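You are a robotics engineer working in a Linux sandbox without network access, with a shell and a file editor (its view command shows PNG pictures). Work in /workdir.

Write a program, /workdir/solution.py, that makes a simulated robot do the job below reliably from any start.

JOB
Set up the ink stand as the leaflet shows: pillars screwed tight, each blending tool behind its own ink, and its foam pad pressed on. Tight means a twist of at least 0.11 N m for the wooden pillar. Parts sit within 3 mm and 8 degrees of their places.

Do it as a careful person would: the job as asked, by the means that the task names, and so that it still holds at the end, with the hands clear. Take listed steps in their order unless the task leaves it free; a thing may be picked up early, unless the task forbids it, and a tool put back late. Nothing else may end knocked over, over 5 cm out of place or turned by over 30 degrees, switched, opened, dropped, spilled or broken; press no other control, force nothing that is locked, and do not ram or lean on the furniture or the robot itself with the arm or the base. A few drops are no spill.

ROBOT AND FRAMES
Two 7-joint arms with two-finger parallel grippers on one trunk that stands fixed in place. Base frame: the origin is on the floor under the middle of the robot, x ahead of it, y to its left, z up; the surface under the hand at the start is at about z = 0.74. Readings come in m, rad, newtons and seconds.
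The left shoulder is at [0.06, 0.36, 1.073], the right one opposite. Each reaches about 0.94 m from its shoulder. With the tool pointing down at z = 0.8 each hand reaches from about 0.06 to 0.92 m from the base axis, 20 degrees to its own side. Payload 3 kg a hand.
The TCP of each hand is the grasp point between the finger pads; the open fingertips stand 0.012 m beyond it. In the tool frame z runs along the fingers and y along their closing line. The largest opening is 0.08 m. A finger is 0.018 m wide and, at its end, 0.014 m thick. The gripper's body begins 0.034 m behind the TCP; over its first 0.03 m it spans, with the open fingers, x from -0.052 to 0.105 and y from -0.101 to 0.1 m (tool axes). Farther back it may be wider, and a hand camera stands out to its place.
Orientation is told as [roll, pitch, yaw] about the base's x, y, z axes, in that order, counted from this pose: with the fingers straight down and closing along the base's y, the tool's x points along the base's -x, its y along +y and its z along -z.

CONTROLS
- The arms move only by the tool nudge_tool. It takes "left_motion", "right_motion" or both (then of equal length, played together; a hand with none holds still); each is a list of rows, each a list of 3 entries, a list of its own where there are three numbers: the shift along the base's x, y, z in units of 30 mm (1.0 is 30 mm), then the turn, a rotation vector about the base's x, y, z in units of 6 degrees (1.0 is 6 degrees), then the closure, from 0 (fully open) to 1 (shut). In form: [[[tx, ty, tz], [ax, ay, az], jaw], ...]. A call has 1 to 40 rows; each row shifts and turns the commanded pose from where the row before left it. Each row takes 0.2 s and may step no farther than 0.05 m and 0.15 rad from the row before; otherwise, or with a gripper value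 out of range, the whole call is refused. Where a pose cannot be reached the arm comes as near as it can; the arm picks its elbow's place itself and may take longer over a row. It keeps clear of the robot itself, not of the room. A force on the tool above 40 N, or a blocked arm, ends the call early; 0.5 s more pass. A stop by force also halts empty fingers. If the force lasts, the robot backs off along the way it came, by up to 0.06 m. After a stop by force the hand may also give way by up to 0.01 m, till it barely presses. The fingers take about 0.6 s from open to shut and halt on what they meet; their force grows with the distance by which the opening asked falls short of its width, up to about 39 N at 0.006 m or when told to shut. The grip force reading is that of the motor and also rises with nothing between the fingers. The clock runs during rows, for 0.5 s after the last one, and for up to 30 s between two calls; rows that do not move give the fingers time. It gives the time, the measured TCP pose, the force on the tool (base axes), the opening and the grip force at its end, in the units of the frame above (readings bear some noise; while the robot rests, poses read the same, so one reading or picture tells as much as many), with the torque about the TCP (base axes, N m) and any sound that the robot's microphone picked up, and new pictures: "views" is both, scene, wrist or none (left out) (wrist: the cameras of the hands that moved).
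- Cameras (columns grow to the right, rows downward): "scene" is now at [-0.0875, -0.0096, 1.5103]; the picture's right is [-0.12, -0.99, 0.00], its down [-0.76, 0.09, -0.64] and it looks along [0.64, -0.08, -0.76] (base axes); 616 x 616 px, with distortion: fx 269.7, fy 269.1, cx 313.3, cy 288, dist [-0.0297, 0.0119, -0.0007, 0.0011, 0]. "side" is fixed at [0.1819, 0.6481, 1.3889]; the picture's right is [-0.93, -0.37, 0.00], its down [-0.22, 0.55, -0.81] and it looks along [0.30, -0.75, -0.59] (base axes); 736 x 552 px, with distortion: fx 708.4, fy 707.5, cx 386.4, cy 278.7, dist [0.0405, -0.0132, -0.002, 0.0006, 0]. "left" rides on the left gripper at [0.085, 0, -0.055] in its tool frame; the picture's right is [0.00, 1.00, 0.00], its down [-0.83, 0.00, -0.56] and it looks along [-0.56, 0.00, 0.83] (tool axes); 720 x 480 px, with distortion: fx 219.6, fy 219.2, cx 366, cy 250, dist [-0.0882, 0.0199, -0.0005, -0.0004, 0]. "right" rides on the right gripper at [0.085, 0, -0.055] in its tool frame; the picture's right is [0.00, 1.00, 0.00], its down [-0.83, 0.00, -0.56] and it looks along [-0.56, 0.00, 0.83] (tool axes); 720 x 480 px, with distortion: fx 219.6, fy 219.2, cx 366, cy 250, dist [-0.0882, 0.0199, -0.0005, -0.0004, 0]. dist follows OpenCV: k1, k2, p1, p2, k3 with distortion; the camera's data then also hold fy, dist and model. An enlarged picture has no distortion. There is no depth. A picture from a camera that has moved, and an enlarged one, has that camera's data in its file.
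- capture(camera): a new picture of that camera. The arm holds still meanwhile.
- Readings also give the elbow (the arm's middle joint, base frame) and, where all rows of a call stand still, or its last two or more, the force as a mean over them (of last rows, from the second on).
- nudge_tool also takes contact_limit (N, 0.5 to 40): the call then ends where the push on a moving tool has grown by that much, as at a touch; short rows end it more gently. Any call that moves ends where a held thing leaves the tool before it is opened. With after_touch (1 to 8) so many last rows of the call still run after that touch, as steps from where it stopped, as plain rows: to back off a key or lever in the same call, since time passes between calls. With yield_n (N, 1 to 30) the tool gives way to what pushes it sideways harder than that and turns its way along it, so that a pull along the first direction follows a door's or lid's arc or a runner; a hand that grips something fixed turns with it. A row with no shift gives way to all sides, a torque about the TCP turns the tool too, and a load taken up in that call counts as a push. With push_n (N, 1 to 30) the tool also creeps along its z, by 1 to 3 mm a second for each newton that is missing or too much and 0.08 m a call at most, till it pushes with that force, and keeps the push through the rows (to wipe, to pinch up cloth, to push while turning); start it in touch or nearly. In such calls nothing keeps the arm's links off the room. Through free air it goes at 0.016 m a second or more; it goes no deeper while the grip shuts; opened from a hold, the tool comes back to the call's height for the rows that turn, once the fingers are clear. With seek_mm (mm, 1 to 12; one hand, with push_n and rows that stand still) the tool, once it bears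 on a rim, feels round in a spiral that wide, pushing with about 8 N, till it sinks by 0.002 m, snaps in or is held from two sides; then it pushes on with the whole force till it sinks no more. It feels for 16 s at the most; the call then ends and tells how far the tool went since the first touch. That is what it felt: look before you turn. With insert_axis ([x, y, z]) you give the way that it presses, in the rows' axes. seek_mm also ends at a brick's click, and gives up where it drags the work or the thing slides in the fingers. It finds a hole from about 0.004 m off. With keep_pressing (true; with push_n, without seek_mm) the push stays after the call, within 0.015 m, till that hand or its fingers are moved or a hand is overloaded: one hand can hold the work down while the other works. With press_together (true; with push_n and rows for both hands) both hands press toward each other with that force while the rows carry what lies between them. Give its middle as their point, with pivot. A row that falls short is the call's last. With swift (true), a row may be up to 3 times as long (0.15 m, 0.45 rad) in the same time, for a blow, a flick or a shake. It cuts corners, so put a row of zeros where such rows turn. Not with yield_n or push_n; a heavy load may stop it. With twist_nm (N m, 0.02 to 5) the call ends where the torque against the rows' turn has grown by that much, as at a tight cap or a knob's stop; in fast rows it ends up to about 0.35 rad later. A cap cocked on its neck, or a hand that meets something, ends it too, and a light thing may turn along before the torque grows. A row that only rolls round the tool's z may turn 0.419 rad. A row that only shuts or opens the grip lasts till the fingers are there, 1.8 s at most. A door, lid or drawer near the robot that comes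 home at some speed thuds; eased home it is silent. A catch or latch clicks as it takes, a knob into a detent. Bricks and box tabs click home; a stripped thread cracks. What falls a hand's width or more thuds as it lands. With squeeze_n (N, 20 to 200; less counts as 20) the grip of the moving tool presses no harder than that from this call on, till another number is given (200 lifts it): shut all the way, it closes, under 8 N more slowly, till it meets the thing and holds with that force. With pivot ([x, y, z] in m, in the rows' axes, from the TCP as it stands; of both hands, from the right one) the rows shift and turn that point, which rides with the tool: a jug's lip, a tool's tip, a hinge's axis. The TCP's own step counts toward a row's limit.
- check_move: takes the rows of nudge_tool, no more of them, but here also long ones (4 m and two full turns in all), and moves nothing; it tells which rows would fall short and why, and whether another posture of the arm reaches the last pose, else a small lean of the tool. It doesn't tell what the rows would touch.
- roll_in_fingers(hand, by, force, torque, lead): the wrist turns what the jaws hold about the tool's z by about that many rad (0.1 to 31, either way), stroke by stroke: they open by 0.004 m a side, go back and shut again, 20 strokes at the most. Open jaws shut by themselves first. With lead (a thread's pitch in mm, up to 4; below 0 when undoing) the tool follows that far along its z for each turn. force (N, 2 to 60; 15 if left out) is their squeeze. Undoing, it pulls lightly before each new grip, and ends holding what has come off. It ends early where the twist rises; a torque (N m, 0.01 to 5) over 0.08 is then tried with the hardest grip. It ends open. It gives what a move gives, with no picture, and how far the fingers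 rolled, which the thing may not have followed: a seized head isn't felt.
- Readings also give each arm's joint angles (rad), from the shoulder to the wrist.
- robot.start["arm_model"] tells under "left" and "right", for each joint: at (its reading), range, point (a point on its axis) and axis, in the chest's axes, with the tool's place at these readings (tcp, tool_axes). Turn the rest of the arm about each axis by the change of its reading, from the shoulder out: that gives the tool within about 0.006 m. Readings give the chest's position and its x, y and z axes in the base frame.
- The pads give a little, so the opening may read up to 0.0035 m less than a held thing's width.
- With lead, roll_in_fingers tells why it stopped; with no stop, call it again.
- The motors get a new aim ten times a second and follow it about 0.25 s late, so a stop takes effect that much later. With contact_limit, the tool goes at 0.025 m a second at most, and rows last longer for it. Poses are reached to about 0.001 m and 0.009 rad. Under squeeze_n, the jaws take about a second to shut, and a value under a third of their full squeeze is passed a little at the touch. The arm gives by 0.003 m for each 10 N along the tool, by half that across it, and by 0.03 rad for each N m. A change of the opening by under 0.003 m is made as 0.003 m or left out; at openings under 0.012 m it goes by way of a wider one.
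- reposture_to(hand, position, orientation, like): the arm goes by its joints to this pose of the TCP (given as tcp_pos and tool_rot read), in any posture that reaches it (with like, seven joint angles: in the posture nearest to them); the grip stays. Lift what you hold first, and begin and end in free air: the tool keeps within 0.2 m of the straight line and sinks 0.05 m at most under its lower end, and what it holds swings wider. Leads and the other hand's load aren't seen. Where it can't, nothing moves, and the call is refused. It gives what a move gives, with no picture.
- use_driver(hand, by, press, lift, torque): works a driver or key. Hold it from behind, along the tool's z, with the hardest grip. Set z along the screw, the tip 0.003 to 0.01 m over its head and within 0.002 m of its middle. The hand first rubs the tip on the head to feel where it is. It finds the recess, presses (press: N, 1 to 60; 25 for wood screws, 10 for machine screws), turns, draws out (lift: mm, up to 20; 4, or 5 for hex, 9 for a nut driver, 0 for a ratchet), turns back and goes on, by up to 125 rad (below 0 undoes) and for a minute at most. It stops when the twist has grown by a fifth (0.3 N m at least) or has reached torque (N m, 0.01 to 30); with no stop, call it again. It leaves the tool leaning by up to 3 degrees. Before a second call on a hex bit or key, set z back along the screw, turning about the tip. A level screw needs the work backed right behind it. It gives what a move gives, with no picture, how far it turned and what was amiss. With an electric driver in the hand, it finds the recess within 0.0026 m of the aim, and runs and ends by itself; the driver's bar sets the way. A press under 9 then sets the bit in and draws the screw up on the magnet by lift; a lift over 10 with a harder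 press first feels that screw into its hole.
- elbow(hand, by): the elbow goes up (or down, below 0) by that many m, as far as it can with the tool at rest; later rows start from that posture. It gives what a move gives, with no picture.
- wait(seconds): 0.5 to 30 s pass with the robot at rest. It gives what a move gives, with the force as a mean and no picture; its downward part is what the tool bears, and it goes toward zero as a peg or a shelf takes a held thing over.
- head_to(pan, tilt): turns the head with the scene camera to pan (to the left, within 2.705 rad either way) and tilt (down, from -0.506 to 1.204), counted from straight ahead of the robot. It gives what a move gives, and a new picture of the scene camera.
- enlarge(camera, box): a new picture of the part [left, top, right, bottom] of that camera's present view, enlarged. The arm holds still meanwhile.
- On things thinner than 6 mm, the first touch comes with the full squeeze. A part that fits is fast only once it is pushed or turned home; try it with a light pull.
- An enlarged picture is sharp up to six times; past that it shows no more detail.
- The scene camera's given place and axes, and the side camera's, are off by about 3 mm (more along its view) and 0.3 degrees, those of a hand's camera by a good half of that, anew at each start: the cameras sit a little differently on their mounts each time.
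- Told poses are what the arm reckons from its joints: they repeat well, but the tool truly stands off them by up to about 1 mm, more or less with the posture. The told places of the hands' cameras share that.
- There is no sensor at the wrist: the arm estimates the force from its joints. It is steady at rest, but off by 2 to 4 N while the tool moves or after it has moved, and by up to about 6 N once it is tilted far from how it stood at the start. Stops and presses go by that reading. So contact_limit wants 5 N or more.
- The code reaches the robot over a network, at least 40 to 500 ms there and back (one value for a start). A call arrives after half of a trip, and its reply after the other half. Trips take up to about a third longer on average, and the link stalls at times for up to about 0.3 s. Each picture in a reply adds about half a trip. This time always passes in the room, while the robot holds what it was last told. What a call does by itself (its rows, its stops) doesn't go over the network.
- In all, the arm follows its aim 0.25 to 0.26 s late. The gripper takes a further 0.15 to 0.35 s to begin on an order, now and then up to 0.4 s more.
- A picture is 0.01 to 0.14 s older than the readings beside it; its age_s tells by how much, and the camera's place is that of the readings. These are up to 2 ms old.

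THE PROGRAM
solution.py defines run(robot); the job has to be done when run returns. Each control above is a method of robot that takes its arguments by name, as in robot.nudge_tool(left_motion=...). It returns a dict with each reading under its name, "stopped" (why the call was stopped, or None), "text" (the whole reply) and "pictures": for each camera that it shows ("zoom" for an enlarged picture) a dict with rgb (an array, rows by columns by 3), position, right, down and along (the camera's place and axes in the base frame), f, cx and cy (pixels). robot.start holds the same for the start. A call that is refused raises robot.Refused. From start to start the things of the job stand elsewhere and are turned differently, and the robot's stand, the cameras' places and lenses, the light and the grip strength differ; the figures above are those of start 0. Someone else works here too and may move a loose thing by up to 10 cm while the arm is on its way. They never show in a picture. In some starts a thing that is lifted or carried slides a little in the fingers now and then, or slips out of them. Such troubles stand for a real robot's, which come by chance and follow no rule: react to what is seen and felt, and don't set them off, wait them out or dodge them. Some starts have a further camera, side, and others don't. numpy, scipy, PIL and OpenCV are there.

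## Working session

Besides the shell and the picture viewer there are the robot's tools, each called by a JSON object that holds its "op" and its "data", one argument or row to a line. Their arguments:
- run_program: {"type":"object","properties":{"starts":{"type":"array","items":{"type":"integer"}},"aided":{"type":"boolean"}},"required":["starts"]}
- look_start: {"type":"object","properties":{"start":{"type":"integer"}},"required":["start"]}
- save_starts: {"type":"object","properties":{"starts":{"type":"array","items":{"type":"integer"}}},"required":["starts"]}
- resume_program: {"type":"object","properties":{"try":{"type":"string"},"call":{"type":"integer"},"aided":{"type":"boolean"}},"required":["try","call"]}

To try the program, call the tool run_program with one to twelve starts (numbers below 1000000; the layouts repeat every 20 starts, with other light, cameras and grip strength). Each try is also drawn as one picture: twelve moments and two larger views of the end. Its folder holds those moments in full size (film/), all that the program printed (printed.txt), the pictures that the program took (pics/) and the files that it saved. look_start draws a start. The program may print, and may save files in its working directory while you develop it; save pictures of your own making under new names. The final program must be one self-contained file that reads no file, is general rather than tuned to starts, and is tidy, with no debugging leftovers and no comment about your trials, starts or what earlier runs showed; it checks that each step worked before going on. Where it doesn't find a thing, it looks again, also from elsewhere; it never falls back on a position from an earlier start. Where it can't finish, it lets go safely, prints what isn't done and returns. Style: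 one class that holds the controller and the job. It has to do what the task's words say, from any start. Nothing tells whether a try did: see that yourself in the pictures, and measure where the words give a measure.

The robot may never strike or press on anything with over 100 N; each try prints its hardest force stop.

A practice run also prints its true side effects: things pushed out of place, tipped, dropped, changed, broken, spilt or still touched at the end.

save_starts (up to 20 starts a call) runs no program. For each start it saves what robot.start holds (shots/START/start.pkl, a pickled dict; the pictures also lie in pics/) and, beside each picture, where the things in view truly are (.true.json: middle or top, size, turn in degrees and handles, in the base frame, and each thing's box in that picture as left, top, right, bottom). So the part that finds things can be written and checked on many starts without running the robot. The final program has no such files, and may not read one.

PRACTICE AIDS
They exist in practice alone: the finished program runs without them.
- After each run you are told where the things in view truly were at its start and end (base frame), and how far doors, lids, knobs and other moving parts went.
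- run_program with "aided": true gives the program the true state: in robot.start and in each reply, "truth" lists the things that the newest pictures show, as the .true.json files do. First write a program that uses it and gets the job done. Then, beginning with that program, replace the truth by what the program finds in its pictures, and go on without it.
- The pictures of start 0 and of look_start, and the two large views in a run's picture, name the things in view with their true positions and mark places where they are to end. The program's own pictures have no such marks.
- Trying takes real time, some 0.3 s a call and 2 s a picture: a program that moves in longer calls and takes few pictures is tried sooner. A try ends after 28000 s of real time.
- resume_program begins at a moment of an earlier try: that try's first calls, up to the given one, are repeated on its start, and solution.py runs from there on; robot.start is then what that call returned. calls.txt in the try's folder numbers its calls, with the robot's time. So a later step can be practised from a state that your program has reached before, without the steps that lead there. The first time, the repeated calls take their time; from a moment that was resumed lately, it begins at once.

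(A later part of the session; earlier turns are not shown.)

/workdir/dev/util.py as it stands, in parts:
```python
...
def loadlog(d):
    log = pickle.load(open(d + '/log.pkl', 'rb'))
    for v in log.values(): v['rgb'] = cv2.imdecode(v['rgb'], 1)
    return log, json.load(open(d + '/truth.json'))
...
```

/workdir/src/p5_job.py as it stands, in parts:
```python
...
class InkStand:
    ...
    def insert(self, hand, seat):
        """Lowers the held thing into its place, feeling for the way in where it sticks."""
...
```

```bash
cd /workdir && sed -n 1,300p src/p5_job.py
```

```text
# ---------------------------------------------------------------- the job

COUNT = {"pillar": 2, "rail": 1, "cube": 5, "tool": 5, "pad": 5}
HOST = {"pillar": "plate", "rail": "plate", "cube": "plate", "tool": "rail", "pad": "tool"}
ENTRY = {"pillar": 0.019, "rail": 0.022, "cube": 0.016, "tool": 0.06, "pad": 0.014}
DROPS = {"pillar": [0.0], "rail": [0.0], "cube": np.arange(0.0005, 0.015, 0.001),
         "tool": [0.0005, 0.005, 0.012, 0.02, 0.03], "pad": [0.0, 0.002, 0.004]}
TIGHT_TORQUE, PAD_PRESS = 0.16, 29
MOST_SETBACKS, MOST_MOVES = 25, 70


class Setback(Exception):
    """A step did not work; the robot looks around again and has another go."""


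class InkStand:
    """Controls the robot and does the job."""

    def __init__(self, robot):
        self.robot = robot
        self.readings = dict(robot.start)
        self.lenses = dict(robot.start["pictures"])
        self.mounts = dict.fromkeys(HANDS, CAMERA_MOUNT)
        self.gains = dict.fromkeys(self.lenses, (1, 1, 1))
        self.jaws = dict.fromkeys(HANDS, 0.0)
        self.working = None
        self.held = None
        self.plates = {}
        self.fixtures = {}
        self.things = []
        self.order = None
        self.out_of_reach = []
        self.surveys = 0

    # ---- moving

    def call(self, control, **arguments):
        reply = getattr(self.robot, control)(**arguments)
        self.readings.update(reply)
        return reply.get("stopped")

    def tool(self, hand):
        rotation = Rotation.from_euler("xyz", self.readings[hand + "_tool_rot"]).as_matrix()
        return frame(rotation @ DOWN, self.readings[hand + "_tcp_pos"])

    def opening(self, hand):
        return self.readings[hand + "_opening"]

    def play(self, hand, rows, **options):
        for first in range(0, len(rows), 40):
            stopped = self.call("nudge_tool", **{hand + "_motion": rows[first:first + 40]}, **options)
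            if stopped:
                return stopped
        return None

    def move(self, hand, goal, stride=0.02, **options):
        return self.play(hand, rows_along(self.tool(hand), [[goal]], self.jaws[hand], stride), **options)

    def settle(self, hand, goal, lever=0.05):
        """Creeps to a nearby pose; the joints stick, so that may take several small moves."""
        for attempt in range(6):
            error = difference(goal, self.tool(hand)) * [1, 1, 0.6, lever, lever, lever]
            if np.abs(error).max() < 0.00025 + 0.00005 * attempt or self.move(hand, goal):
                return

    def set_opening(self, hand, opening, **options):
        self.jaws[hand] = float(np.clip(1 - opening / 0.08, 0, 1))
        self.play(hand, still_rows(2, self.jaws[hand]), **options)

    def solids(self, without=None):
        parts = list(self.fixtures.items()) + [(t.kind, t.pose) for t in self.things if t is not without]
        return [solid for kind, pose in parts for solid in placed(SOLIDS[kind], pose)]

    def travel(self, hand, goal):
        """Takes a hand, with what it holds, over everything else to a pose."""
        if self.working not in (None, hand):
            self.park(self.working)
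        self.working = hand
        points = hand_skin(round(1000 * self.opening(hand)))
        if self.held:
            points = np.r_[points, apply(self.held.in_hand, skin(SOLIDS[self.held.kind]))]
        legs = route(hand, self.tool(hand), goal, points, self.solids(self.held))
        if legs is None:
            raise Setback("there is no free way for the hand")
        stopped = self.play(hand, rows_along(self.tool(hand), legs, self.jaws[hand]))
        if stopped:
            raise Setback(stopped)

    def park(self, hand):
        self.travel(hand, frame(DOWN, (0.42, 0.52 * SIDE[hand], 1.08)))
        self.working = None

    # ---- looking

    def look(self, camera, points):
        """An enlarged view that takes in the points."""
        lens, screens = self.lenses[camera], []
        if camera in HANDS:
            pose = self.tool(camera) @ self.mounts[camera]
            screens = placed(hand_solids(self.opening(camera)), self.tool(camera))
        else:
            pose = camera_pose(lens)
        local = apply(inverse(pose), points)
        flat = np.clip(local[:, :2] / np.maximum(local[:, 2:], 0.01), -2, 2)
        square = (flat ** 2).sum(1, keepdims=True)
        pixels = lens["f"] * flat * (1 + lens["dist"][0] * square + lens["dist"][1] * square ** 2)
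        size = np.array(lens["rgb"].shape[1::-1])
        low = np.clip(pixels.min(0) + [lens["cx"], lens["cy"]], 0, size - 60)
        high = np.clip(pixels.max(0) + [lens["cx"], lens["cy"]], low + 60, size)
        picture = self.robot.enlarge(camera=camera, box=[int(v) for v in (*low, *high)])["pictures"]["zoom"]
        return make_view(picture, pose, self.gains[camera], screens)

    def look_at(self, camera, kind, pose, margin):
        shape = [(name, middle, half + margin) for name, middle, half in SOLIDS[kind]]
        return self.look(camera, apply(pose, corners_of(shape)))

    def hold_camera(self, hand, place, yaw, pitch):
        """Brings a hand's camera to a place over the kit."""
        plate = self.fixtures["plate"]
        rotation = plate[:3, :3] @ spin(z=np.radians(yaw)) @ spin(y=np.radians(pitch)) @ DOWN
        self.travel(hand, frame(rotation, apply(plate, place) - rotation @ CAMERA_MOUNT[:3, 3]))

    def balance(self, camera, plate, views):
        """Sets a camera's colour gains so that the plate looks grey."""
        colours = paint_samples("plate", "white", plate, views) / self.gains[camera]
        colours = colours[colours.max(1) <= max(245, np.percentile(colours.max(1), 20))]
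        self.gains[camera] = 1 / np.median(colours / colours.mean(1, keepdims=True), 0)

    def find_kit(self):
        """Finds the plate, the rack and the leaflet with the head, and reads the order of the inks."""
        for hand in HANDS:
            self.park(hand)
        area = box(0.28, 0.95, -0.5, 0.5, TABLE_Z, TABLE_Z + 0.05)
        for pan, tilt in ((0, 0.85), (0.2, 0.7), (-0.2, 0.7), (0, 0.6)):
            self.call("head_to", pan=pan, tilt=tilt)
            self.lenses["scene"] = self.readings["pictures"]["scene"]
            view = self.look("scene", corners_of([area]) + [0, pan, 0])
            grid = tiles(shift(z=TABLE_Z - TABLE_LEVEL), (0.3, 0.85), (-0.4, 0.4), 0.01)
            plate, quality = find_flat("plate", [spin(z=a) for a in np.linspace(-0.6, 0.6, 17)], grid, 0.01, view)
            if quality < 0.6:
                continue
            self.balance("scene", plate, [view])
            view = self.look("scene", apply(plate, corners_of([box(0.1, 0.4, -0.36, 0.4, 0, 0.2)])))
            leans = [plate[:3, :3] @ spin(z=a) @ spin(y=-np.pi / 3) for a in np.linspace(-0.4, 0.4, 17)]
            grid = tiles(plate @ shift(z=LEAFLET_LEVEL), (0.15, 0.5), (-0.35, 0.35), 0.01)
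            leaflet, _ = find_flat("leaflet", leans, grid, 0.01, view)
            self.order = None if leaflet is None else read_order(leaflet, self.look_at("scene", "leaflet", leaflet, 0))
            if self.order:
                self.fixtures = {"plate": plate, "board": plate, "leaflet": leaflet}
                return
        raise Setback("the base plate or the leaflet cannot be seen")

    def calibrate(self, hand):
        """Looks at the plate from four sides to learn where it is and how the camera sits on the hand."""
        side, plate, views = -SIDE[hand], self.fixtures["plate"], []
        for place, yaw, pitch in (((-0.06, 0, 0.2), 0, 0), ((-0.04, -0.04 * side, 0.17), 45 * side, 22),
                                  ((0, -0.11 * side, 0.19), 90 * side, 0), ((0.03, -0.04 * side, 0.2), 130 * side, 10)):
            self.hold_camera(hand, place, yaw, pitch)
            views.append(self.look_at(hand, "plate", plate, 0.012))
        grid = tiles(frame(plate[:3, :3], (*plate[:2, 3], TABLE_Z - TABLE_LEVEL)), (-0.1, 0.1), (-0.1, 0.1), 0.005)
        plate, quality = find_flat("plate", [spin(z=heading(plate[:3, 0]))], grid, 0.005, views[0])
        if quality > 0.4:
            level = frame(spin(z=heading(plate[:3, 0])), (*plate[:2, 3], TABLE_Z - TABLE_LEVEL))
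            plate, correction, quality = fit_mount(level, views)
        if quality < 0.6:
            raise Setback(f"the {hand} hand's camera does not show the base plate")
        self.mounts[hand] = self.mounts[hand] @ correction
        self.plates[hand] = self.fixtures["plate"] = self.fixtures["board"] = plate
        self.balance(hand, plate, views)

    def overviews(self, hand):
        """Wide views of the hand's half of the table, each time from other places."""
        if hand not in self.plates:
            self.calibrate(hand)
        views = []
        for k, y in enumerate((0.06, 0.24, 0.42)):
            x, pitch = ((-0.09, 8), (0.06, 30), (-0.02, 18))[(k % 2 + self.surveys) % 3]
            self.hold_camera(hand, (x, y * SIDE[hand], 0.31), 0, pitch)
            area = box(-0.21, 0.25, -0.28, 0.28, BOARD_LEVEL, BOARD_LEVEL)
            views.append(self.look(hand, apply(self.plates[hand] @ shift(y=0.9 * y * SIDE[hand]), corners_of([area]))))
        return views

    def survey(self):
        """Finds all the parts that are not in their places yet."""
        hands = sorted(HANDS, key=lambda hand: hand != self.working)
        views = [view for hand in hands for view in self.overviews(hand)]
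        self.surveys += 1
        plate = self.fixtures["plate"]
        region = plate, (-0.22, 0.28), (-0.6, 0.6)
        grid = tiles(plate @ shift(z=RACK_LEVEL), *region[1:], 0.006)
        rack, quality = max((find_flat("rack", [plate[:3, :3]], grid, 0.006, view) for view in views),
                            key=lambda result: result[1])
        if quality > 0.5:
            self.fixtures["rack"] = rack
        self.things = [thing for thing in self.things if thing.seat is not None]
        ground = self.solids()
        for view in views:
            view.screens += [(shape, into, half - 0.0015) for shape, into, half in ground
                             if -into[:3, 2] @ into[:3, 3] > plate[2, 3] - 0.01]
        missing = {kind: COUNT[kind] - len(self.seated(kind)) for kind in COUNT}
        seen, found = [], {kind: [] for kind in COUNT}
        for rests in (USUAL_RESTS, OTHER_RESTS):
            for kind in rests:
                if sum(thing.merit > 0.72 for thing in found[kind]) < missing[kind]:
                    seen += sightings(kind, rests[kind], region, ground, views, 3 * missing[kind] + 8)
            chosen = distinct(seen, views)
            found = {kind: [thing for thing in chosen if thing.kind == kind][:missing[kind]] for kind in COUNT}
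        self.things += sum(found.values(), [])

    def close_view(self, hand, thing, margin=0.015):
        view = self.look_at(hand, thing.kind, thing.pose, margin)
        view.screens += [(shape, into, half - 0.0012) for shape, into, half in self.solids(thing)]
        return view

    def inspect(self, hand, thing):
        """Measures a thing from close by."""
        seen = sighting(thing.kind, thing.pose, [self.close_view(hand, thing)])
        if seen.merit < 0.45:
            raise Setback(f"the {thing.kind} is not where it was")
        thing.pose, thing.hue = seen.pose, thing.hue if seen.hue is None else seen.hue

    def inspect_held(self, hand, also=np.zeros((0, 3))):
        """Measures how the held thing sits in the fingers; the view also takes in the points given."""
        thing, tool = self.held, self.tool(hand)
        self.check_grip(hand)
        guess = tool @ thing.in_hand
        view = self.look(hand, np.r_[apply(guess, 1.3 * corners_of(SOLIDS[thing.kind])), also])
        freedom = [0.003, 0.0005, 0.003, 0.02, 0.1, 0.02]

        def attempt(x=0.0, z=0.0, lean=0.0):
            start = tool @ frame(spin(y=lean), (x, 0, z)) @ thing.in_hand
            return judged(thing.kind, start, [view], freedom, 0.003, tool[:3, :3])

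        seen = attempt()
        if seen.merit < 0.65:
            slides = itertools.product((-0.005, 0, 0.005), (0, 0.005), (-0.2, 0, 0.2))
            seen = best_of(seen, itertools.starmap(attempt, slides))
        if seen.merit < 0.35:
            raise Setback(f"the {thing.kind} does not sit well in the fingers")
        thing.pose, thing.in_hand = seen.pose, inverse(tool) @ seen.pose
        return view

    def check_grip(self, hand):
        if not -0.012 < self.opening(hand) - WIDTH[self.held.kind] < 0.003:
            raise Setback(f"the {self.held.kind} is not in the fingers")

    # ---- planning

    def seated(self, kind):
        return [thing for thing in self.things if thing.kind == kind and thing.seat is not None]

    def loose(self, kind):
        return [thing for thing in self.things if thing.kind == kind and thing.seat is None]

    def seat_for(self, thing):
        """The number of the place where a loose thing belongs, or None if its colour is unclear."""
        free = [k for k in range(COUNT[thing.kind]) if k not in [other.seat for other in self.seated(thing.kind)]]
        if "ink" not in PAINTS[thing.kind]:
            return free[0]
        others = [other for other in self.loose(thing.kind) if other is not thing]
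        ink = name_inks([other.hue for other in [thing] + others], [self.order[k] for k in free])[0]
        return ink and self.order.index(ink)

    def seat_pose(self, kind, seat, hand):
        rail_top = PILLAR_LENGTH + RAIL_THICKNESS
        place = {"plate": (0, 0, 0), "pillar": (STUD_X, STUD_Y * (-1) ** seat, PILLAR_LENGTH / 2),
                 "rail": (STUD_X, 0, rail_top - RAIL_THICKNESS / 2),
                 "cube": (POCKET_X, PLACES_Y[seat], 0.01 - POCKET_DEPTH),
                 "tool": (STUD_X, PLACES_Y[seat], rail_top + HEAD_HEIGHT / 2),
                 "pad": (STUD_X, PLACES_Y[seat], rail_top + HEAD_HEIGHT + PAD_HEIGHT / 2)}[kind]
        return self.plates[hand] @ shift(*place)

    def free_spots(self, thing, near):
        """A few spots on the plate or the board with level room for a thing, the nearest first."""
        plate, solids = self.fixtures["plate"], self.solids(thing)
        solids += placed([box(-0.05, -0.014, -0.11, 0.11, 0, 0.005)], plate)
        spots = np.concatenate(tiles(plate, (-0.1, 0.14), (-0.34, 0.34), 0.02))
        spots[:, 2] = surface_under(solids, spots)
        for radius, angle in itertools.product((0.015, 0.03), np.arange(12) * np.pi / 6):
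            around = spots + radius * np.array([np.cos(angle), np.sin(angle), 0])
            spots = spots[np.abs(surface_under(solids, around) - spots[:, 2]) < 0.001]
        spots = spots[(distance_to(solids, spots + 0.04 * UP) > 0.039) & (spots[:, 2] < plate[2, 3] + 0.002)]
        chosen = []
        for spot in sorted(spots, key=lambda spot: np.linalg.norm(spot - near)):
            if all(np.linalg.norm(spot - other) > 0.07 for other in chosen):
                chosen.append(spot)
        return chosen[:4]

    def stopovers(self, thing, near):
        """Groups of poses in which to set a thing down to grip it anew, the most useful first."""
        spots = self.free_spots(thing, near)
        tilts = {"pillar": [0, np.pi / 2], "tool": [1.42], "rail": []}.get(thing.kind, [0, 0.5, np.pi / 2, 1.8])
        for tilt in tilts:
            height = foot_depth(thing.kind, spin(y=tilt)) + 0.0005
            yaws = np.arange(12) * np.pi / 6 if tilt else [0, 0.5, 1.0] if thing.kind == "cube" else [0]
            for spot in spots:
                yield [frame(spin(z=yaw) @ spin(y=tilt), spot + height * UP) for yaw in yaws]
```

```bash
cd /workdir && sed -n 300,570p src/p5_job.py; cat dev/lib.py dev/show.py; ls runs runs/008*
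```

```text
    def best_pose(self, hand, tools, opening, solids, like, drops=(0.0,)):
        """Of these tool poses, raised by one of the drops, the one with most room and least strain."""
        def effort(tool):
            barred = any(side == hand and np.abs(difference(tool, other) * [8, 8, 8, 1, 1, 1]).max() < 0.09
                         for side, other in self.out_of_reach)
            return np.inf if barred else strain(hand, tool) + 0.15 * np.linalg.norm(tool[:3, :3] - like[:3, :3])

        best, points = (np.inf, None), hand_skin(round(1000 * opening))
        for cost, tool in sorted(((effort(tool), tool) for tool in tools), key=lambda pair: pair[0]):
            for drop in drops:
                if cost + 150 * drop >= best[0]:
                    break
                pose = shift(z=drop) @ tool
                room = gaps(solids, apply(pose, points), 0.008)
                if room.min() > 0.0009 and gaps(solids, apply(raised(pose, 0.025), points), 0.002).min() > 0.0009:
                    total = cost + 150 * drop + 1.5 * ((1 - room / 0.008) ** 3).sum()
                    best = min(best, (total, pose), key=lambda pair: pair[0])
                    break
        return best

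    def placing(self, hand, thing, grip, goals, final, like):
        tools = [pose @ grip for goal in goals for pose in variants(thing.kind, goal)]
        drops = DROPS[thing.kind] if final or thing.kind == "pillar" else (0.0, 0.003, 0.007)
        return self.best_pose(hand, tools, WIDTH[thing.kind] + 0.006, self.solids(thing), like, drops)

    def in_reach(self, hand, poses):
        """Asks the robot whether the arm gets to each pose in turn, and remembers those it does not."""
        legs, start = [], self.tool(hand)
        for pose in poses:
            ends = [arm_coordinates(hand, shift(z=0.06) @ end) for end in (legs[-1] if legs else start, pose)]
            legs += [tool_at(hand, between) for between in np.linspace(*ends, 6)[1:]] + [pose]
            rows = [[(step[:3] / 0.03).tolist(), (step[3:] / np.radians(6)).tolist(), self.jaws[hand]]
                    for step in map(difference, legs, [start] + legs)]
            if "every row is in reach" not in self.robot.check_move(**{hand + "_motion": rows})["text"]:
                self.out_of_reach.append((hand, pose))
                return False
        return True

    def plan_transfer(self, thing, hands, goals, final):
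        """The best hand and grip with which to take a thing to one of the goals, or None."""
        poses = variants(thing.kind, levelled(thing.pose))
        for _ in range(6):
            best = SimpleNamespace(cost=np.inf)
            for hand, (cost, grip), slack in itertools.product(hands, grips(thing.kind), (0.012, 0.006)):
                cost += 4 * np.linalg.norm(thing.pose[:3, 3] - SHOULDER[hand]) + 0.7 * (hand != self.working)
                if cost >= best.cost or final and thing.kind == "pillar" and grip[2, 2] > -0.99:
                    continue
                opening = WIDTH[thing.kind] + slack
                effort, pick = self.best_pose(hand, [pose @ grip for pose in poses], opening, self.solids(),
                                              self.tool(hand))
                if cost + effort < best.cost:
                    more, place = self.placing(hand, thing, grip, goals, final, pick)
                    if cost + effort + more < best.cost:
                        best = SimpleNamespace(cost=cost + effort + more, hand=hand, opening=opening, pick=pick,
                                               place=place, goals=goals, final=final)
            if best.cost == np.inf:
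                break
            if self.working not in (None, best.hand):
                self.park(self.working)
            if self.in_reach(best.hand, [best.pick, best.place]):
                return best
        return None

    def plan(self, thing):
        """How to take a thing to its place or, where no grip allows that, to a stopover."""
        seat = self.seat_for(thing)
        if seat is None:
            return None
        goal = self.seat_pose(thing.kind, seat, "right")
        plan = self.plan_transfer(thing, HANDS, [goal], True)
        for goals in () if plan else self.stopovers(thing, (goal[:3, 3] + thing.pose[:3, 3]) / 2):
            plan = self.plan_transfer(thing, HANDS, goals, False)
            if plan:
                break
        return plan

    # ---- handling

    def pick(self, thing, plan):
        """Looks at a thing from just above it, takes it and lifts it. Gives the plan as it then stands."""
        for _ in range(4):
            hand, hover = plan.hand, raised(plan.pick, 0.035)
            self.jaws[hand] = 1 - plan.opening / 0.08
            self.travel(hand, hover)
            self.inspect(hand, thing)
            plan = self.plan(thing)
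            if plan is None:
                break
            if self.working == plan.hand and np.abs(difference(raised(plan.pick, 0.035), hover)
                                                    * [30, 30, 30, 1, 1, 1]).max() < 0.6:
                self.jaws[hand] = 1 - plan.opening / 0.08
                self.travel(hand, raised(plan.pick, 0.035))
                self.grasp(hand, thing, plan.pick)
                return plan
        raise Setback(f"there is no way to grip the {thing.kind}")

    def grasp(self, hand, thing, pose):
        self.move(hand, pose, contact_limit=12)
        if apart(self.tool(hand), pose) > 0.003:
            raise Setback(f"something is in the way of the fingers at the {thing.kind}")
        if apart(self.tool(hand), pose) > 0.0007:
            self.move(hand, pose)
        self.set_opening(hand, 0, squeeze_n=20 if thing.kind in ("cube", "pad") else 200)
        thing.in_hand = inverse(self.tool(hand)) @ levelled(thing.pose)
        thing.in_hand[1, 3] = 0
        self.held = thing
        self.check_grip(hand)
        upright_tool = thing.kind == "tool" and tilt_of(thing.pose) < 0.5
        stopped = self.move(hand, shift(z=ENTRY["tool"] + 0.005 if upright_tool else 0.025) @ pose, 0.012)
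        if stopped:
            raise Setback(stopped)

    def aim(self, hand, goals, final, entry):
        """Brings the held thing over a goal; gives the tool's pose for letting go of it there."""
        thing = self.held
        _, place = self.placing(hand, thing, inverse(thing.in_hand), goals, final, self.tool(hand))
        if place is None:
            raise Setback(f"the {thing.kind} cannot be set down as it is held")
        self.travel(hand, shift(z=entry) @ place)
        return place

    def measure_seat(self, hand, seat):
        """Measures the held thing and its place in one view."""
        kind, host = self.held.kind, HOST[self.held.kind]
        goal, expected = self.seat_pose(kind, seat, hand), self.seat_pose(host, seat, hand)
        around = box(-0.03, 0.03, -0.03, 0.03, -0.02, 0) if kind != "pillar" else box(-0.07, 0.04, -0.04, 0.04, -0.03, 0)
        view = self.inspect_held(hand, apply(goal, corners_of([around])))
        view.screens += [solid for thing in self.things if thing.kind != host or apart(thing.pose, expected) > 0.02
                         for solid in placed(SOLIDS[thing.kind], thing.pose)]
        pose, quality = fit(host, expected, [view], [0.001, 0.001, 0.0002, 0.0005, 0.0005, 0.002], 0.002)
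        return pose @ inverse(expected) @ goal if quality > 0.4 else goal

    def insert(self, hand, seat):
        """Lowers the held thing into its place, feeling for the way in where it sticks."""
        kind, entry = self.held.kind, ENTRY[self.held.kind]
        short = {"pillar": 0.0075, "tool": 0.006}.get(kind, 0.002)
        self.aim(hand, [self.seat_pose(kind, seat, hand)], True, entry)
        for _ in range(3):
            place = self.aim(hand, [self.measure_seat(hand, seat)], True, entry)
            if kind in ("pillar", "rail", "tool"):
                self.settle(hand, shift(z=entry) @ place, 0.1 if kind == "rail" else 0.05)
            stopped = self.move(hand, place, contact_limit=10)
            self.check_grip(hand)
            if not stopped and kind in ("cube", "pad"):
                self.settle(hand, place, 0.02)
            if self.tool(hand)[2, 3] > place[2, 3] + short and kind in ("pillar", "rail"):
                self.play(hand, still_rows(2, self.jaws[hand]), push_n=12, seek_mm=3, insert_axis=[0, 0, -1])
            if self.tool(hand)[2, 3] < place[2, 3] + short:
                return
            self.move(hand, shift(z=entry) @ place)
        raise Setback(f"the {kind} does not go into its place")

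    def release(self, hand):
        thing, self.held = self.held, None
        thing.pose = self.tool(hand) @ thing.in_hand
        self.set_opening(hand, WIDTH[thing.kind] + 0.006)

    def withdraw(self, hand):
        self.move(hand, raised(self.tool(hand), 0.04), 0.014)

    def set_down(self, hand, goals):
        self.aim(hand, goals, False, 0.012)
        self.inspect_held(hand)
        self.move(hand, self.aim(hand, goals, False, 0.012), contact_limit=8)
        self.check_grip(hand)
        self.release(hand)
        self.withdraw(hand)

    def screw_tight(self, hand, seat):
        """Turns the pillar that stands on a stud until it is tight."""
        tool, goal = self.tool(hand), self.seat_pose("pillar", seat, hand)
        self.move(hand, frame(spin(z=heading(-tool[:3, 0])) @ DOWN, (*goal[:2, 3], tool[2, 3])))
        for _ in range(4):
            stopped = self.call("roll_in_fingers", hand=hand, by=25, torque=TIGHT_TORQUE, lead=1.0)
            self.jaws[hand] = 1 - self.opening(hand) / 0.08
            if stopped and "torque asked" in stopped:
                return
        raise Setback("the pillar does not get tight")

    def press(self, hand, thing, force):
        """Presses on the top of a thing with the shut fingertips."""
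        top = thing.pose[:3, 3] + (corners_of(SOLIDS[thing.kind])[:, 2].max() + 0.012) * UP
        pose = frame(spin(z=heading(-self.tool(hand)[:3, 0])) @ DOWN, top)
        self.set_opening(hand, 0, squeeze_n=200)
        self.travel(hand, shift(z=0.004) @ pose)
        self.move(hand, shift(z=-0.002) @ pose, contact_limit=8)
        self.play(hand, still_rows(10, self.jaws[hand]), push_n=force)
        self.move(hand, shift(z=0.03) @ pose, 0.01)

    def in_place(self, hand, thing, seat):
        self.inspect(hand, thing)
        goal = self.seat_pose(thing.kind, seat, hand)
        turn = min(np.linalg.norm(difference(thing.pose, pose)[3:]) for pose in variants(thing.kind, goal))
        return apart(thing.pose, goal) < 0.0024 and (turn if thing.kind in PERIOD else tilt_of(thing.pose)) < 0.09

    def advance(self, kind):
        """Moves one part of that kind into its place, or nearer to it."""
        def urgency(thing):
            on_plate = distance_to(placed(SOLIDS["plate"], self.fixtures["plate"]), thing.pose[None, :3, 3])[0] < 0.04
            return not on_plate, tilt_of(thing.pose) > 0.8, kind == "cube" and (self.seat_for(thing) or 0) % 2

        for thing in sorted(self.loose(kind), key=urgency):
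            plan = self.plan(thing)
            if plan:
                break
        else:
            raise Setback(f"no {kind} can be found and gripped")
        plan = self.pick(thing, plan)
        hand, seat = plan.hand, self.seat_for(thing)
        if not plan.final:
            self.set_down(hand, plan.goals)
            return
        self.insert(hand, seat)
        self.release(hand)
        thing.pose = min(variants(kind, self.seat_pose(kind, seat, hand)),
                         key=lambda pose: np.linalg.norm(pose - thing.pose))
        if kind == "pillar":
            self.screw_tight(hand, seat)
        self.withdraw(hand)
        if kind == "pad" and self.in_place(hand, thing, seat):
            self.press(hand, thing, PAD_PRESS)
        if self.in_place(hand, thing, seat):
            thing.seat = seat

    def let_go(self):
        """Sets down whatever is held where the hand is, and draws the hand clear."""
        hand = self.working
        if hand is None:
            return
        if self.held and self.opening(hand) > 0.004:
            self.move(hand, shift(z=TABLE_Z + 0.014 - self.tool(hand)[2, 3]) @ self.tool(hand), contact_limit=7)
            self.set_opening(hand, self.opening(hand) + 0.008)
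        self.held = None
        self.move(hand, shift(z=max(0.0, TABLE_Z + 0.17 - self.tool(hand)[2, 3])) @ self.tool(hand))

    def unfinished(self):
        return [kind for kind in COUNT if len(self.seated(kind)) < COUNT[kind]]

    def run(self):
        setbacks, surveyed = 0, False
        for _ in range(MOST_MOVES):
            try:
                if not self.fixtures:
                    self.find_kit()
                if not surveyed:
                    self.survey()
                    surveyed = True
                self.advance(self.unfinished()[0])
            except (Setback, self.robot.Refused) as setback:
                print("Setback:", setback)
                setbacks, surveyed = setbacks + 1, False
                self.let_go()
            if not self.unfinished() or setbacks > MOST_SETBACKS:
                break
        if self.working:
            self.park(self.working)
        for kind in self.unfinished():
            print(f"Not done: {COUNT[kind] - len(self.seated(kind))} of {COUNT[kind]} {kind}s are not in place.")


def run(robot):
    InkStand(robot).run()
import sys, glob
sys.path.insert(0, '/workdir/dev')
from util import *
for f in sorted(glob.glob('/workdir/src/p[1-4]*.py')): exec(compile(open(f).read(), f, 'exec'))
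def draw(view, items, crop=None, size=360):
    im = np.clip(view.image, 0, 255).astype(np.uint8).copy(); sc=1; off=np.zeros(2)
    if crop is not None:
        c = project(view, crop[0]); z = apply(inverse(view.pose), crop[0])[2]; h = crop[1] * view.f / z
        sc = size / (2 * h); off = c - h
        im = cv2.warpAffine(im, np.array([[sc, 0, -off[0] * sc], [0, sc, -off[1] * sc]]), (size, size), flags=cv2.INTER_CUBIC)
    for kind, pose in items:
        for p in (outline(kind, pose, view).pixels - off) * sc: cv2.circle(im, tuple(int(round(x * 8)) for x in p), 6, (255, 0, 255), -1, cv2.LINE_AA, 3)
    return im
def true_plate(T): return shift(*(np.array(T['five hole rail']['centre']) + [-0.13, 0, 0.004]))
R0=np.diag([-1.,1,-1])
MOUNT0=frame(np.column_stack([[0,1,0],[-0.82727,0,-0.56181],[-0.56181,0,0.82727]]),[0.085,0,-0.055])
def tool_of(p):
    h=p['hand']; return frame(Rotation.from_euler('xyz',p['reading'][h+'_tool_rot']).as_matrix()@R0,p['reading'][h+'_tcp_pos'])
def grey_gains(views, plate):
    pts=apply(plate,[(x,y,0) for x in np.linspace(0,.05,6) for y in np.linspace(-.1,.1,15)])
    c=np.concatenate([sample(smoothed(v,2),project(v,pts)) for v in views]); c=c[c.max(1)<=max(245,np.percentile(c.max(1),20))]
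    m=np.median(c/c.mean(1,keepdims=True),0); return 1/m
def dataset(i):
    import os
    log,T=loadlog(f'/workdir/data/{i}'); P=true_plate(T); V={}; fn=f'/tmp/cal{i}.pkl'
    if not os.path.exists(fn):
        cal={}
        for h in HANDS:
            views=[make_view(log[f'cal_{h}_{k}'],tool_of(log[f'cal_{h}_{k}'])@MOUNT0) for k in range(4)]
            pl,c,q=fit_mount(P,views); cal[h]=(pl,c,grey_gains(views,pl))
        pickle.dump(cal,open(fn,'wb'))
    cal=pickle.load(open(fn,'rb'))
    for k,p in log.items():
        if p.get('hand') in HANDS: V[k]=make_view(p,tool_of(p)@MOUNT0@cal[p['hand']][1],cal[p['hand']][2]); V[k].tool=tool_of(p)
    return V,T,{h:cal[h][0] for h in HANDS},log
def runview(run, n, cache={}):
    """view saved by the dev build at call n of a run, with its log entry"""
    d=f'/workdir/runs/{run}'
    if run not in cache: cache[run]=pickle.load(open(d+'/log.pkl','rb'))[0], sorted(glob.glob(d+'/pics/*_zoom.png'),key=lambda f:int(f.split('/')[-1].split('_')[0]))
    log,files=cache[run]; e=log[n]; rgb=np.array(Image.open(files[sorted(log).index(n)-len(log)]).convert('RGB'))
    return make_view(dict(rgb=rgb,f=e['f'],cx=e['middle'][0],cy=e['middle'][1]),e['pose'],e['gains'],e['screens']), e
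"""show.py scale cols run:n,n,... : pictures at those calls with the poses the program had right after"""
import sys; sys.path.insert(0,'/workdir/dev')
from lib import *
ims=[];lab=[]
for a in sys.argv[3:]:
    run,ns=a.split(':'); log=pickle.load(open(f'/workdir/runs/{run}/log.pkl','rb'))[0]
    for n in map(int,ns.split(',')):
        v,e=runview(run,n); ims.append(draw(v,e.get('result',[]))); lab.append(f'{run}:{n}')
mont(ims,int(sys.argv[2]),sc=float(sys.argv[1]),labels=lab)
runs:
002_start0
003_start3
004_start3
005_start3
006_start0
006_start1
006_start2
006_start3
006_start4
006_start5
006_start6
006_start7
006_start8
006_start9
007_start10
007_start11
007_start12
007_start13
007_start14
007_start15
007_start16
007_start17
007_start18
007_start19
008_start0
008_start3

runs/008_start0:
calls.txt
film
film.png
log.pkl
pics
printed.txt
solution.py

runs/008_start3:
calls.txt
film
film.png
log.pkl
pics
printed.txt
solution.py
```

```bash
cd /workdir && grep -n "ADVANCE" runs/008_start3/printed.txt | awk '{printf "%s %s %s; ", $1,$2,$5}'; echo; grep -n "ADVANCE" runs/008_start0/printed.txt | awk '{printf "%s %s %s; ", $1,$2,$5}'; echo; awk '/ADVANCE pad/{f=1} f' runs/008_start3/printed.txt | cut -c1-190 | head -60
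```

```text
17:[35 60s pillar; 30:[58 226s pillar; 54:[82 264s pillar; 60:[100 324s pillar; 74:[124 448s rail; 84:[145 472s cube; 94:[163 496s cube; 104:[181 517s cube; 114:[198 543s cube; 124:[218 571s cube; 134:[241 614s tool; 144:[259 642s tool; 154:[278 664s tool; 164:[298 689s tool; 174:[318 713s tool; 184:[338 738s pad; 199:[368 783s pad; 212:[392 819s pad; 227:[421 856s pad; 244:[454 912s pad; 258:[484 954s pad; 272:[514 995s pad; 284:[537 1022s pad; 
22:[35 63s pillar; 28:[51 118s pillar; 41:[72 242s pillar; 47:[88 267s pillar; 61:[113 395s rail; 71:[131 420s cube; 81:[153 448s cube; 97:[179 490s cube; 107:[199 517s cube; 117:[222 548s cube; 127:[241 583s tool; 137:[261 615s tool; 147:[282 640s tool; 157:[302 667s tool; 168:[324 694s tool; 179:[345 722s pad; 191:[367 749s pad; 205:[395 780s pad; 217:[418 808s pad; 231:[447 840s pad; 244:[471 892s pad; 259:[499 948s pad; 274:[526 1006s pad; 288:[555 1060s pad; 293:[569 1106s pad; 298:[583 1158s pad; 303:[597 1210s pad; 
[338 738s cpu157] ADVANCE pad
[338 738s cpu167] plan pad 2 None
[340 738s cpu167] plan pad 0 left cost 3.5 final True open 0.042 pick [505.3, 290.4, 765.1] rpy [0.0, 0.0, 0.0] place [555.3, 109.0, 871.1] rpy [0.1, 0.0, -45.0]
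[342 751s cpu168] inspect pad 0.73 24 [505.8, 290.1, 754.9] tilt 1.8 yaw 0.0 | brown err [0.8, 0.1, -0.1] t0
[344 751s cpu168] plan pad 0 left cost 3.8 final True open 0.042 pick [505.8, 290.1, 763.9] rpy [0.0, 0.0, 0.0] place [555.3, 109.0, 871.1] rpy [0.1, 0.0, -45.0]
[351 764s cpu169] held pad [0.4  0.41] open 0.0195 change [-0.2, -0.1, -0.3] [-0.1, 1.8, 0.0] | brown err [0.4, -1.2, 0.2] t0
[351 764s cpu169] seat shift [-1.4, -0.1, -0.0, -0.0, -0.0, -0.0] q 0.87
[359 772s cpu169] settled 6 [0.3, -0.3, 0.8, -1.3, -1.5, -0.4]
[359 772s cpu169] release at [554.3, 107.6, 862.4] tilt 0.1 yaw -45.0 [-0.3, -0.3, 12.4] [0.091, 0.34, 0.37, 2.229, -0.201, 0.567, -0.176]
[362 775s cpu169] inspect pad 0.86 24 [553.9, 108.3, 862.8] tilt 1.9 yaw -45.0 | brown err [-0.1, -0.7, -0.2] t0
[362 775s cpu169] IN PLACE pad 0 [-1.5, 0.2, 1.1] 1.9
  [365] nudge_tool stopped: stopped in row 2 (left hand): the force on the tool changed by as much as was asked; the commanded pose now lies on the row's line, as far along as the tool got
  [366] pushed [0.5556, 0.1073, 0.88] [-6.3, 2.5, 28.5] [-7.18, 3.03, 26.03]
[368 783s cpu169] inspect pad 0.79 26 [553.8, 108.5, 862.8] tilt 2.1 yaw -45.0 | brown err [-0.2, -0.5, -0.2] t0
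[368 783s cpu169] IN PLACE pad 0 [-1.6, 0.4, 1.2] 2.1
[368 783s cpu169] ADVANCE pad
[368 783s cpu177] plan pad 2 None
[370 783s cpu178] plan pad 3 left cost 3.2 final True open 0.042 pick [426.1, 272.8, 764.1] rpy [0.0, 0.0, -60.0] place [555.6, -23.0, 870.9] rpy [0.1, 0.0, -60.0]
[372 795s cpu178] inspect pad 0.94 2 [426.4, 270.5, 754.9] tilt 1.7 yaw -0.0 | red err [0.4, -1.5, -0.1] t0
[374 795s cpu178] plan pad 3 left cost 3.2 final True open 0.042 pick [426.4, 270.5, 763.9] rpy [0.0, 0.0, -60.0] place [555.6, -23.0, 870.9] rpy [0.1, 0.0, -60.0]
[380 806s cpu179] held pad [0.39 0.47] open 0.0198 change [-3.1, 0.0, -0.5] [0.1, 10.2, -0.0] | red err [2.7, -3.4, -0.1] t0
[380 806s cpu179] seat shift [-0.4, -0.2, -0.0, -0.0, -0.0, -0.0] q 0.96
[388 815s cpu179] settled 6 [-0.0, -0.7, 1.0, -4.1, -3.7, 1.5]
[388 815s cpu179] release at [554.5, -24.9, 862.4] tilt 0.2 yaw 0.1 [0.6, -4.7, 21.4] [0.166, 0.501, 0.48, 2.063, -0.33, 0.483, -0.188]
[391 819s cpu179] inspect pad 0.88 1 [552.5, -21.7, 862.7] tilt 1.3 yaw 0.0 | red err [0.5, -0.7, -0.3] t0
[391 819s cpu179] NOT IN PLACE pad 3 [-2.4, 2.3, 1.3] 1.3
[392 819s cpu179] inspect pad 0.89 1 [552.4, -21.4, 862.9] tilt 1.6 yaw -0.0 | red err [0.4, -0.4, -0.1] t0
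[392 819s cpu179] NOT IN PLACE pad 3 [-2.5, 2.5, 1.5] 1.6
[392 819s cpu179] ADVANCE pad
[392 819s cpu186] plan pad 2 None
[394 819s cpu186] plan pad 3 left cost 3.0 final True open 0.042 pick [552.4, -21.4, 871.9] rpy [0.0, 0.0, -60.0] place [555.6, -23.0, 870.9] rpy [0.1, 0.0, -60.0]
[396 828s cpu186] inspect pad 0.89 1 [552.4, -21.2, 862.7] tilt 1.6 yaw 0.0 | red err [0.4, -0.2, -0.3] t0
[398 828s cpu186] plan pad 3 left cost 3.0 final True open 0.042 pick [552.4, -21.2, 871.7] rpy [0.0, 0.0, -60.0] place [555.6, -23.0, 870.9] rpy [0.1, 0.0, -60.0]
[404 836s cpu186] held pad [0.58 0.58] open 0.0198 change [-1.1, 0.0, 0.2] [0.1, 1.8, -0.0] | red err [0.8, -0.9, 0.1] t0
[404 836s cpu186] seat shift [0.6, -0.4, 0.0, 0.0, 0.0, 0.0] q 0.68
[412 845s cpu186] settled 6 [0.3, 0.2, 0.8, -1.8, -1.1, 3.1]
[412 845s cpu186] release at [555.8, -24.2, 862.2] tilt 0.1 yaw 0.2 [-0.4, -0.8, 15.1] [0.213, 0.538, 0.464, 1.943, -0.34, 0.709, -0.166]
[415 848s cpu186] inspect pad 0.87 1 [555.4, -23.5, 862.6] tilt 1.2 yaw -0.0 | red err [0.4, -0.5, -0.4] t0
[415 848s cpu186] IN PLACE pad 3 [0.5, 0.4, 1.2] 1.2
  [418] nudge_tool stopped: stopped in row 2 (left hand): the force on the tool changed by as much as was asked; the commanded pose now lies on the row's line, as far along as the tool got
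  [419] pushed [0.5558, -0.0246, 0.8801] [-6.2, 3.1, 29.0] [-7.14, 4.02, 25.96]
[421 856s cpu187] inspect pad 0.8 2 [554.8, -23.1, 862.4] tilt 1.3 yaw -0.0 | red err [-0.2, -0.1, -0.6] t0
[421 856s cpu187] IN PLACE pad 3 [-0.1, 0.8, 1.0] 1.3
[421 856s cpu187] ADVANCE pad
[421 856s cpu194] plan pad 2 None
[423 856s cpu194] plan pad 4 left cost 3.8 final True open 0.042 pick [504.7, 230.6, 764.2] rpy [0.0, 0.0, 0.0] place [555.7, -67.0, 870.8] rpy [0.1, 0.0, -45.0]
[425 868s cpu194] inspect pad 0.88 44 [505.9, 229.8, 754.9] tilt 1.5 yaw -0.0 | yellow err [0.9, -0.2, -0.1] t0
[427 868s cpu195] plan pad 4 left cost 3.8 final True open 0.042 pick [505.9, 229.8, 763.9] rpy [0.0, 0.0, 0.0] place [555.7, -67.0, 870.8] rpy [0.1, 0.0, -45.0]
[433 880s cpu195] held pad [0.05 0.41] open 0.0195 change [-3.3, -0.1, 4.1] [-0.1, 10.3, 0.0] | yellow err [2.9, -2.4, -0.5] t0
[433 880s cpu195] seat shift [0.7, -0.8, 0.0, 0.0, 0.0, 0.0] q 0.69
  [435] nudge_tool stopped: stopped in row 2 (left hand): the force on the tool changed by as much as was asked; the commanded pose now lies on the row's line, as far along as the tool got
[437 885s cpu196] held pad [0.43 0.5 ] open 0.0195 change [-5.8, -0.0, 4.7] [0.0, -1.2, -0.0] | yellow err [5.4, -9.2, -3.0] t7
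[437 885s cpu196] seat shift [0.2, 0.2, -0.0, -0.0, 0.0, 0.0] q 0.42
  [438] nudge_tool stopped: stopped in row 6 (left hand): the held thing left the tool; the commanded pose is now the measured one
Setback: stopped in row 6 (left hand): the held thing left the tool; the commanded pose is now the measured one
  [439] nudge_tool stopped: stopped in row 2 (left hand): the force on the tool changed by as much as was asked; the commanded pose now lies on the row's line, as far along as the tool got
[454 912s cpu203] survey [93.9, 276.2, 45.4]
     pad 0.83 46 [553.8, -58.3, 863.3] tilt 0.1 yaw -0.0 | yellow err [-0.2, 0.7, 0.3] t0
     pad 0.82 119 [514.3, 359.0, 755.1] tilt 0.4 yaw -0.0 | green err [0.3, 0.0, 0.1] t0
     pad 0.81 220 [434.8, 321.0, 755.8] tilt 2.0 yaw 0.0 | blue err [-0.2, 1.0, 0.8] t0
```

View /workdir/runs/008_start3/film.png

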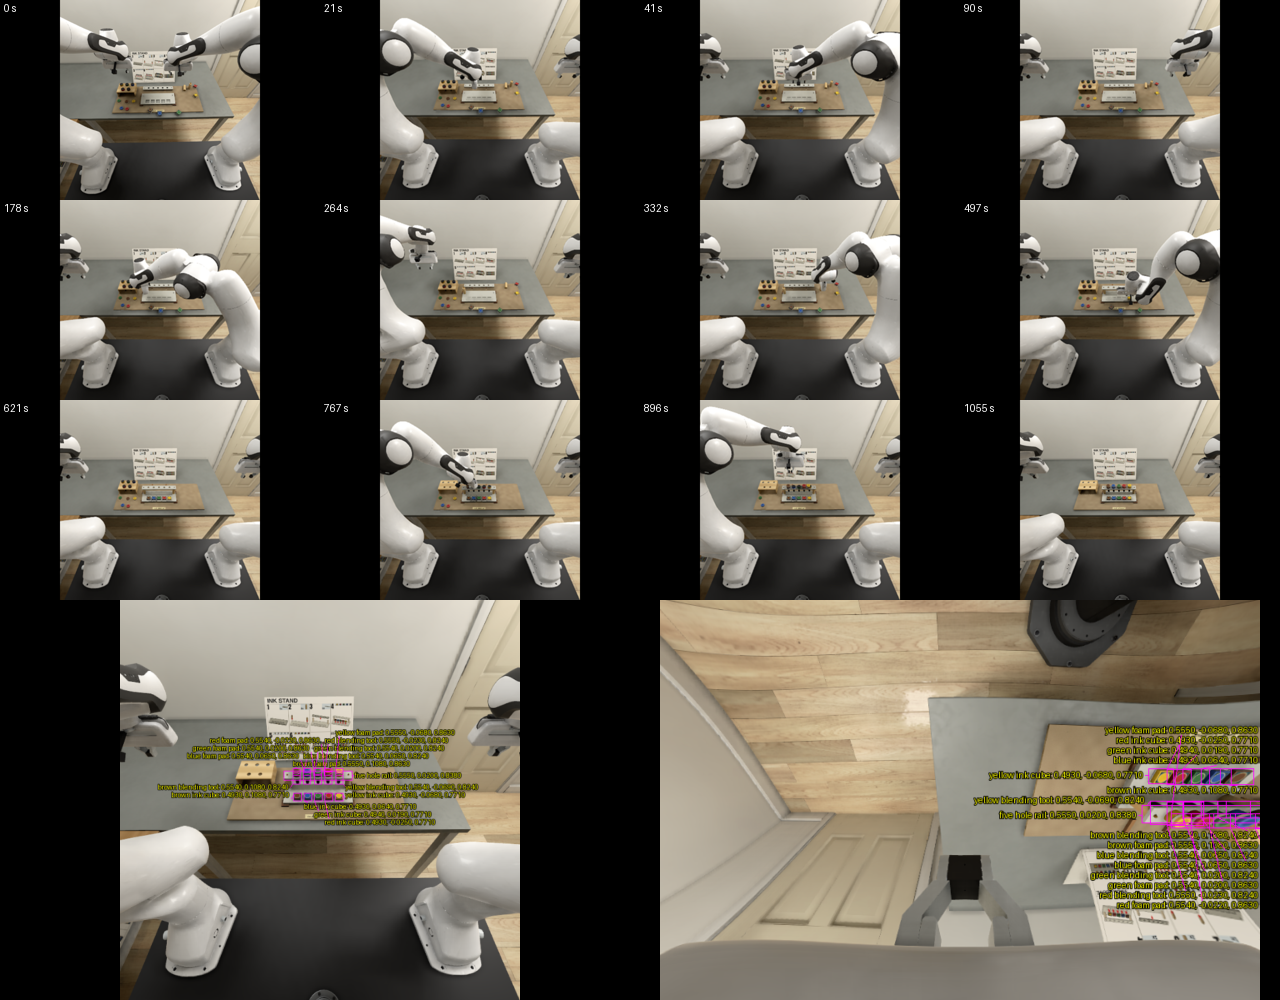

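```bash
cd /workdir && cat > /tmp/l.py <<'E'
import sys; sys.path.insert(0,'/workdir/dev')
from lib import *
log,T=loadlog('/workdir/data/13')
im=log['leaflet']['rgb']; print(im.shape); Image.fromarray(im).save('/workdir/pics/m.png')
print({k:v for k,v in T.items() if 'red' in k})
E
OMP_NUM_THREADS=1 python /tmp/l.py; tail -25 runs/008_start3/printed.txt | cut -c1-170; tail -5 runs/008_start3/calls.txt | cut -c1-200; cat dev/util.py
```

```text
(616, 616, 3)
{'red ink cube': {'name': 'red ink cube', 'centre': [0.488, -0.381, 0.76], 'size': [0.032, 0.032, 0.02], 'yaw': 145.0, 'tilt': 0, 'foot_top_z': [0.75, 0.77]}, 'red blending tool': {'name': 'red blending tool', 'centre': [0.49, 0.275, 0.793], 'size': [0.03, 0.03, 0.067], 'yaw': -90.0, 'tilt': 0, 'foot_top_z': [0.76, 0.827]}, 'red foam pad': {'name': 'red foam pad', 'centre': [0.335, 0.21, 0.755], 'size': [0.03, 0.03, 0.011], 'yaw': -90.0, 'tilt': 0, 'foot_top_z': [0.75, 0.761]}}
[518 999s cpu206] inspect pad 0.92 221 [435.3, 318.9, 755.1] tilt 2.2 yaw 0.0 | blue err [0.3, -1.1, 0.1] t0
[520 999s cpu207] plan pad 1 left cost 3.2 final True open 0.042 pick [435.3, 318.9, 764.1] rpy [0.0, 0.0, -45.0] place [555.4, 65.0, 871.0] rpy [0.1, 0.0, -45.0]
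[526 1010s cpu207] held pad [0.42 0.53] open 0.0198 change [1.7, -0.2, -0.7] [-0.1, 10.8, 0.0] | blue err [-1.0, 0.9, 0.3] t0
[526 1010s cpu207] seat shift [0.7, -0.5, 0.0, 0.0, 0.0, 0.0] q 0.77
[533 1019s cpu207] settled 5 [0.1, -0.3, 0.8, 0.4, -0.7, 3.3]
[533 1019s cpu207] release at [556.0, 63.3, 862.3] tilt 0.1 yaw -14.8 [0.6, -0.6, 15.7] [-0.134, 0.433, 0.63, 2.229, -0.356, 0.421, -0.295]
[536 1022s cpu207] inspect pad 0.73 216 [555.8, 63.9, 862.7] tilt 16.2 yaw -14.0 | blue err [-0.2, 0.9, -0.3] t0
[536 1022s cpu207] NOT IN PLACE pad 1 [0.6, -0.2, 1.2] 16.2
[537 1022s cpu208] inspect pad 0.76 206 [555.7, 63.7, 862.4] tilt 15.1 yaw -14.2 | blue err [-0.3, 0.7, -0.6] t0
[537 1022s cpu208] NOT IN PLACE pad 1 [0.5, -0.4, 0.8] 15.1
[537 1022s cpu208] ADVANCE pad
[539 1022s cpu208] plan pad 1 left cost 3.0 final True open 0.042 pick [554.6, 65.7, 871.0] rpy [0.0, -15.1, -59.8] place [555.4, 65.0, 871.0] rpy [0.1, 0.0, -60.0]
[541 1024s cpu208] inspect pad 0.77 201 [555.8, 64.3, 862.6] tilt 14.1 yaw -14.4 | blue err [-0.2, 1.3, -0.4] t0
[543 1024s cpu208] plan pad 1 left cost 2.9 final True open 0.042 pick [554.8, 66.2, 871.3] rpy [0.0, -14.1, -60.8] place [555.4, 65.0, 871.0] rpy [0.1, 0.1, -75.0]
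[550 1034s cpu208] held pad [0.58 0.59] open 0.0198 change [-0.0, -0.0, 1.0] [0.1, 3.9, -0.0] | blue err [-0.3, 0.8, -1.6] t14
[550 1034s cpu208] seat shift [-0.0, 0.7, -0.0, -0.0, -0.0, -0.0] q 0.94
[555 1039s cpu208] settled 3 [0.3, 0.4, 0.2, -2.7, 0.1, -2.3]
[555 1039s cpu208] release at [555.5, 65.2, 861.7] tilt 0.1 yaw -15.1 [-1.8, 1.5, 11.1] [-0.084, 0.433, 0.604, 2.166, -0.38, 0.579, -0.276]
[558 1042s cpu208] inspect pad 0.89 220 [555.3, 64.0, 863.2] tilt 2.1 yaw -15.0 | blue err [0.3, 0.0, 0.2] t0
[558 1042s cpu208] IN PLACE pad 1 [0.1, -0.0, 1.7] 2.1
  [561] nudge_tool stopped: stopped in row 2 (left hand): the force on the tool changed by as much as was asked; the commanded pose now lies on the row's line, as far alo
  [562] pushed [0.556, 0.0623, 0.8799] [-5.9, 3.4, 29.1] [-5.67, 3.93, 25.94]
[564 1050s cpu209] inspect pad 0.81 221 [554.6, 64.6, 863.0] tilt 2.1 yaw -15.0 | blue err [0.6, -0.4, -0.0] t0
[564 1050s cpu209] IN PLACE pad 1 [-0.7, 0.6, 1.5] 2.1
[565 1055s cpu209] END []
561 1046.2 s nudge_tool
562 1048.7 s nudge_tool
563 1050.3 s nudge_tool
564 1050.4 s enlarge
565 1055.0 s nudge_tool
import json, numpy as np, cv2, glob
from PIL import Image
np.set_printoptions(precision=4, suppress=True, linewidth=160)
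def load(path):
    path = path[:-4] if path.endswith('.png') else path
    c = json.load(open(path + '.json'))
    for k in ('position', 'right', 'down', 'along', 'dist'):
        if k in c: c[k] = np.array(c[k], float)
    c['rgb'] = np.array(Image.open(path + '.png').convert('RGB'))
    return c
def ray(c, uv):
    uv = np.atleast_2d(np.array(uv, float))
    K = np.array([[c['f'], 0, c['cx']], [0, c.get('fy', c['f']), c['cy']], [0, 0, 1]])
    n = cv2.undistortPoints(uv[:, None], K, c.get('dist', np.zeros(5)))[:, 0]
    d = n[:, :1] * c['right'] + n[:, 1:] * c['down'] + c['along']
    return d / np.linalg.norm(d, axis=1, keepdims=True)
def onz(c, uv, z):
    d = ray(c, uv); return c['position'] + d * ((z - c['position'][2]) / d[:, 2:])
def tri(*obs):
    A = np.zeros((3, 3)); b = np.zeros(3); Ms=[]
    for c, uv in obs:
        d = ray(c, uv)[0]; M = np.eye(3) - np.outer(d, d); A += M; b += M @ c['position']; Ms.append((M,c['position']))
    P = np.linalg.solve(A, b)
    return P, [round(float(np.linalg.norm(M@(P-p)))*1000,2) for M,p in Ms]
import pickle
def loadlog(d):
    log = pickle.load(open(d + '/log.pkl', 'rb'))
    for v in log.values(): v['rgb'] = cv2.imdecode(v['rgb'], 1)
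    return log, json.load(open(d + '/truth.json'))
def mont(ims, cols, out='pics/m.png', sc=1.0, labels=None):
    ims = [cv2.resize(np.ascontiguousarray(i), None, fx=sc, fy=sc, interpolation=cv2.INTER_AREA) for i in ims]
    h = max(i.shape[0] for i in ims); w = max(i.shape[1] for i in ims)
    W = np.zeros((h * ((len(ims) + cols - 1) // cols), w * cols, 3), np.uint8)
    for k, i in enumerate(ims):
        if i.ndim == 2: i = np.dstack([i] * 3)
        if labels: cv2.putText(i, str(labels[k]), (2, 12), 0, 0.45, (255, 0, 255), 1)
        W[k // cols * h:k // cols * h + i.shape[0], k % cols * w:k % cols * w + i.shape[1]] = i
    Image.fromarray(W).save(out)
```

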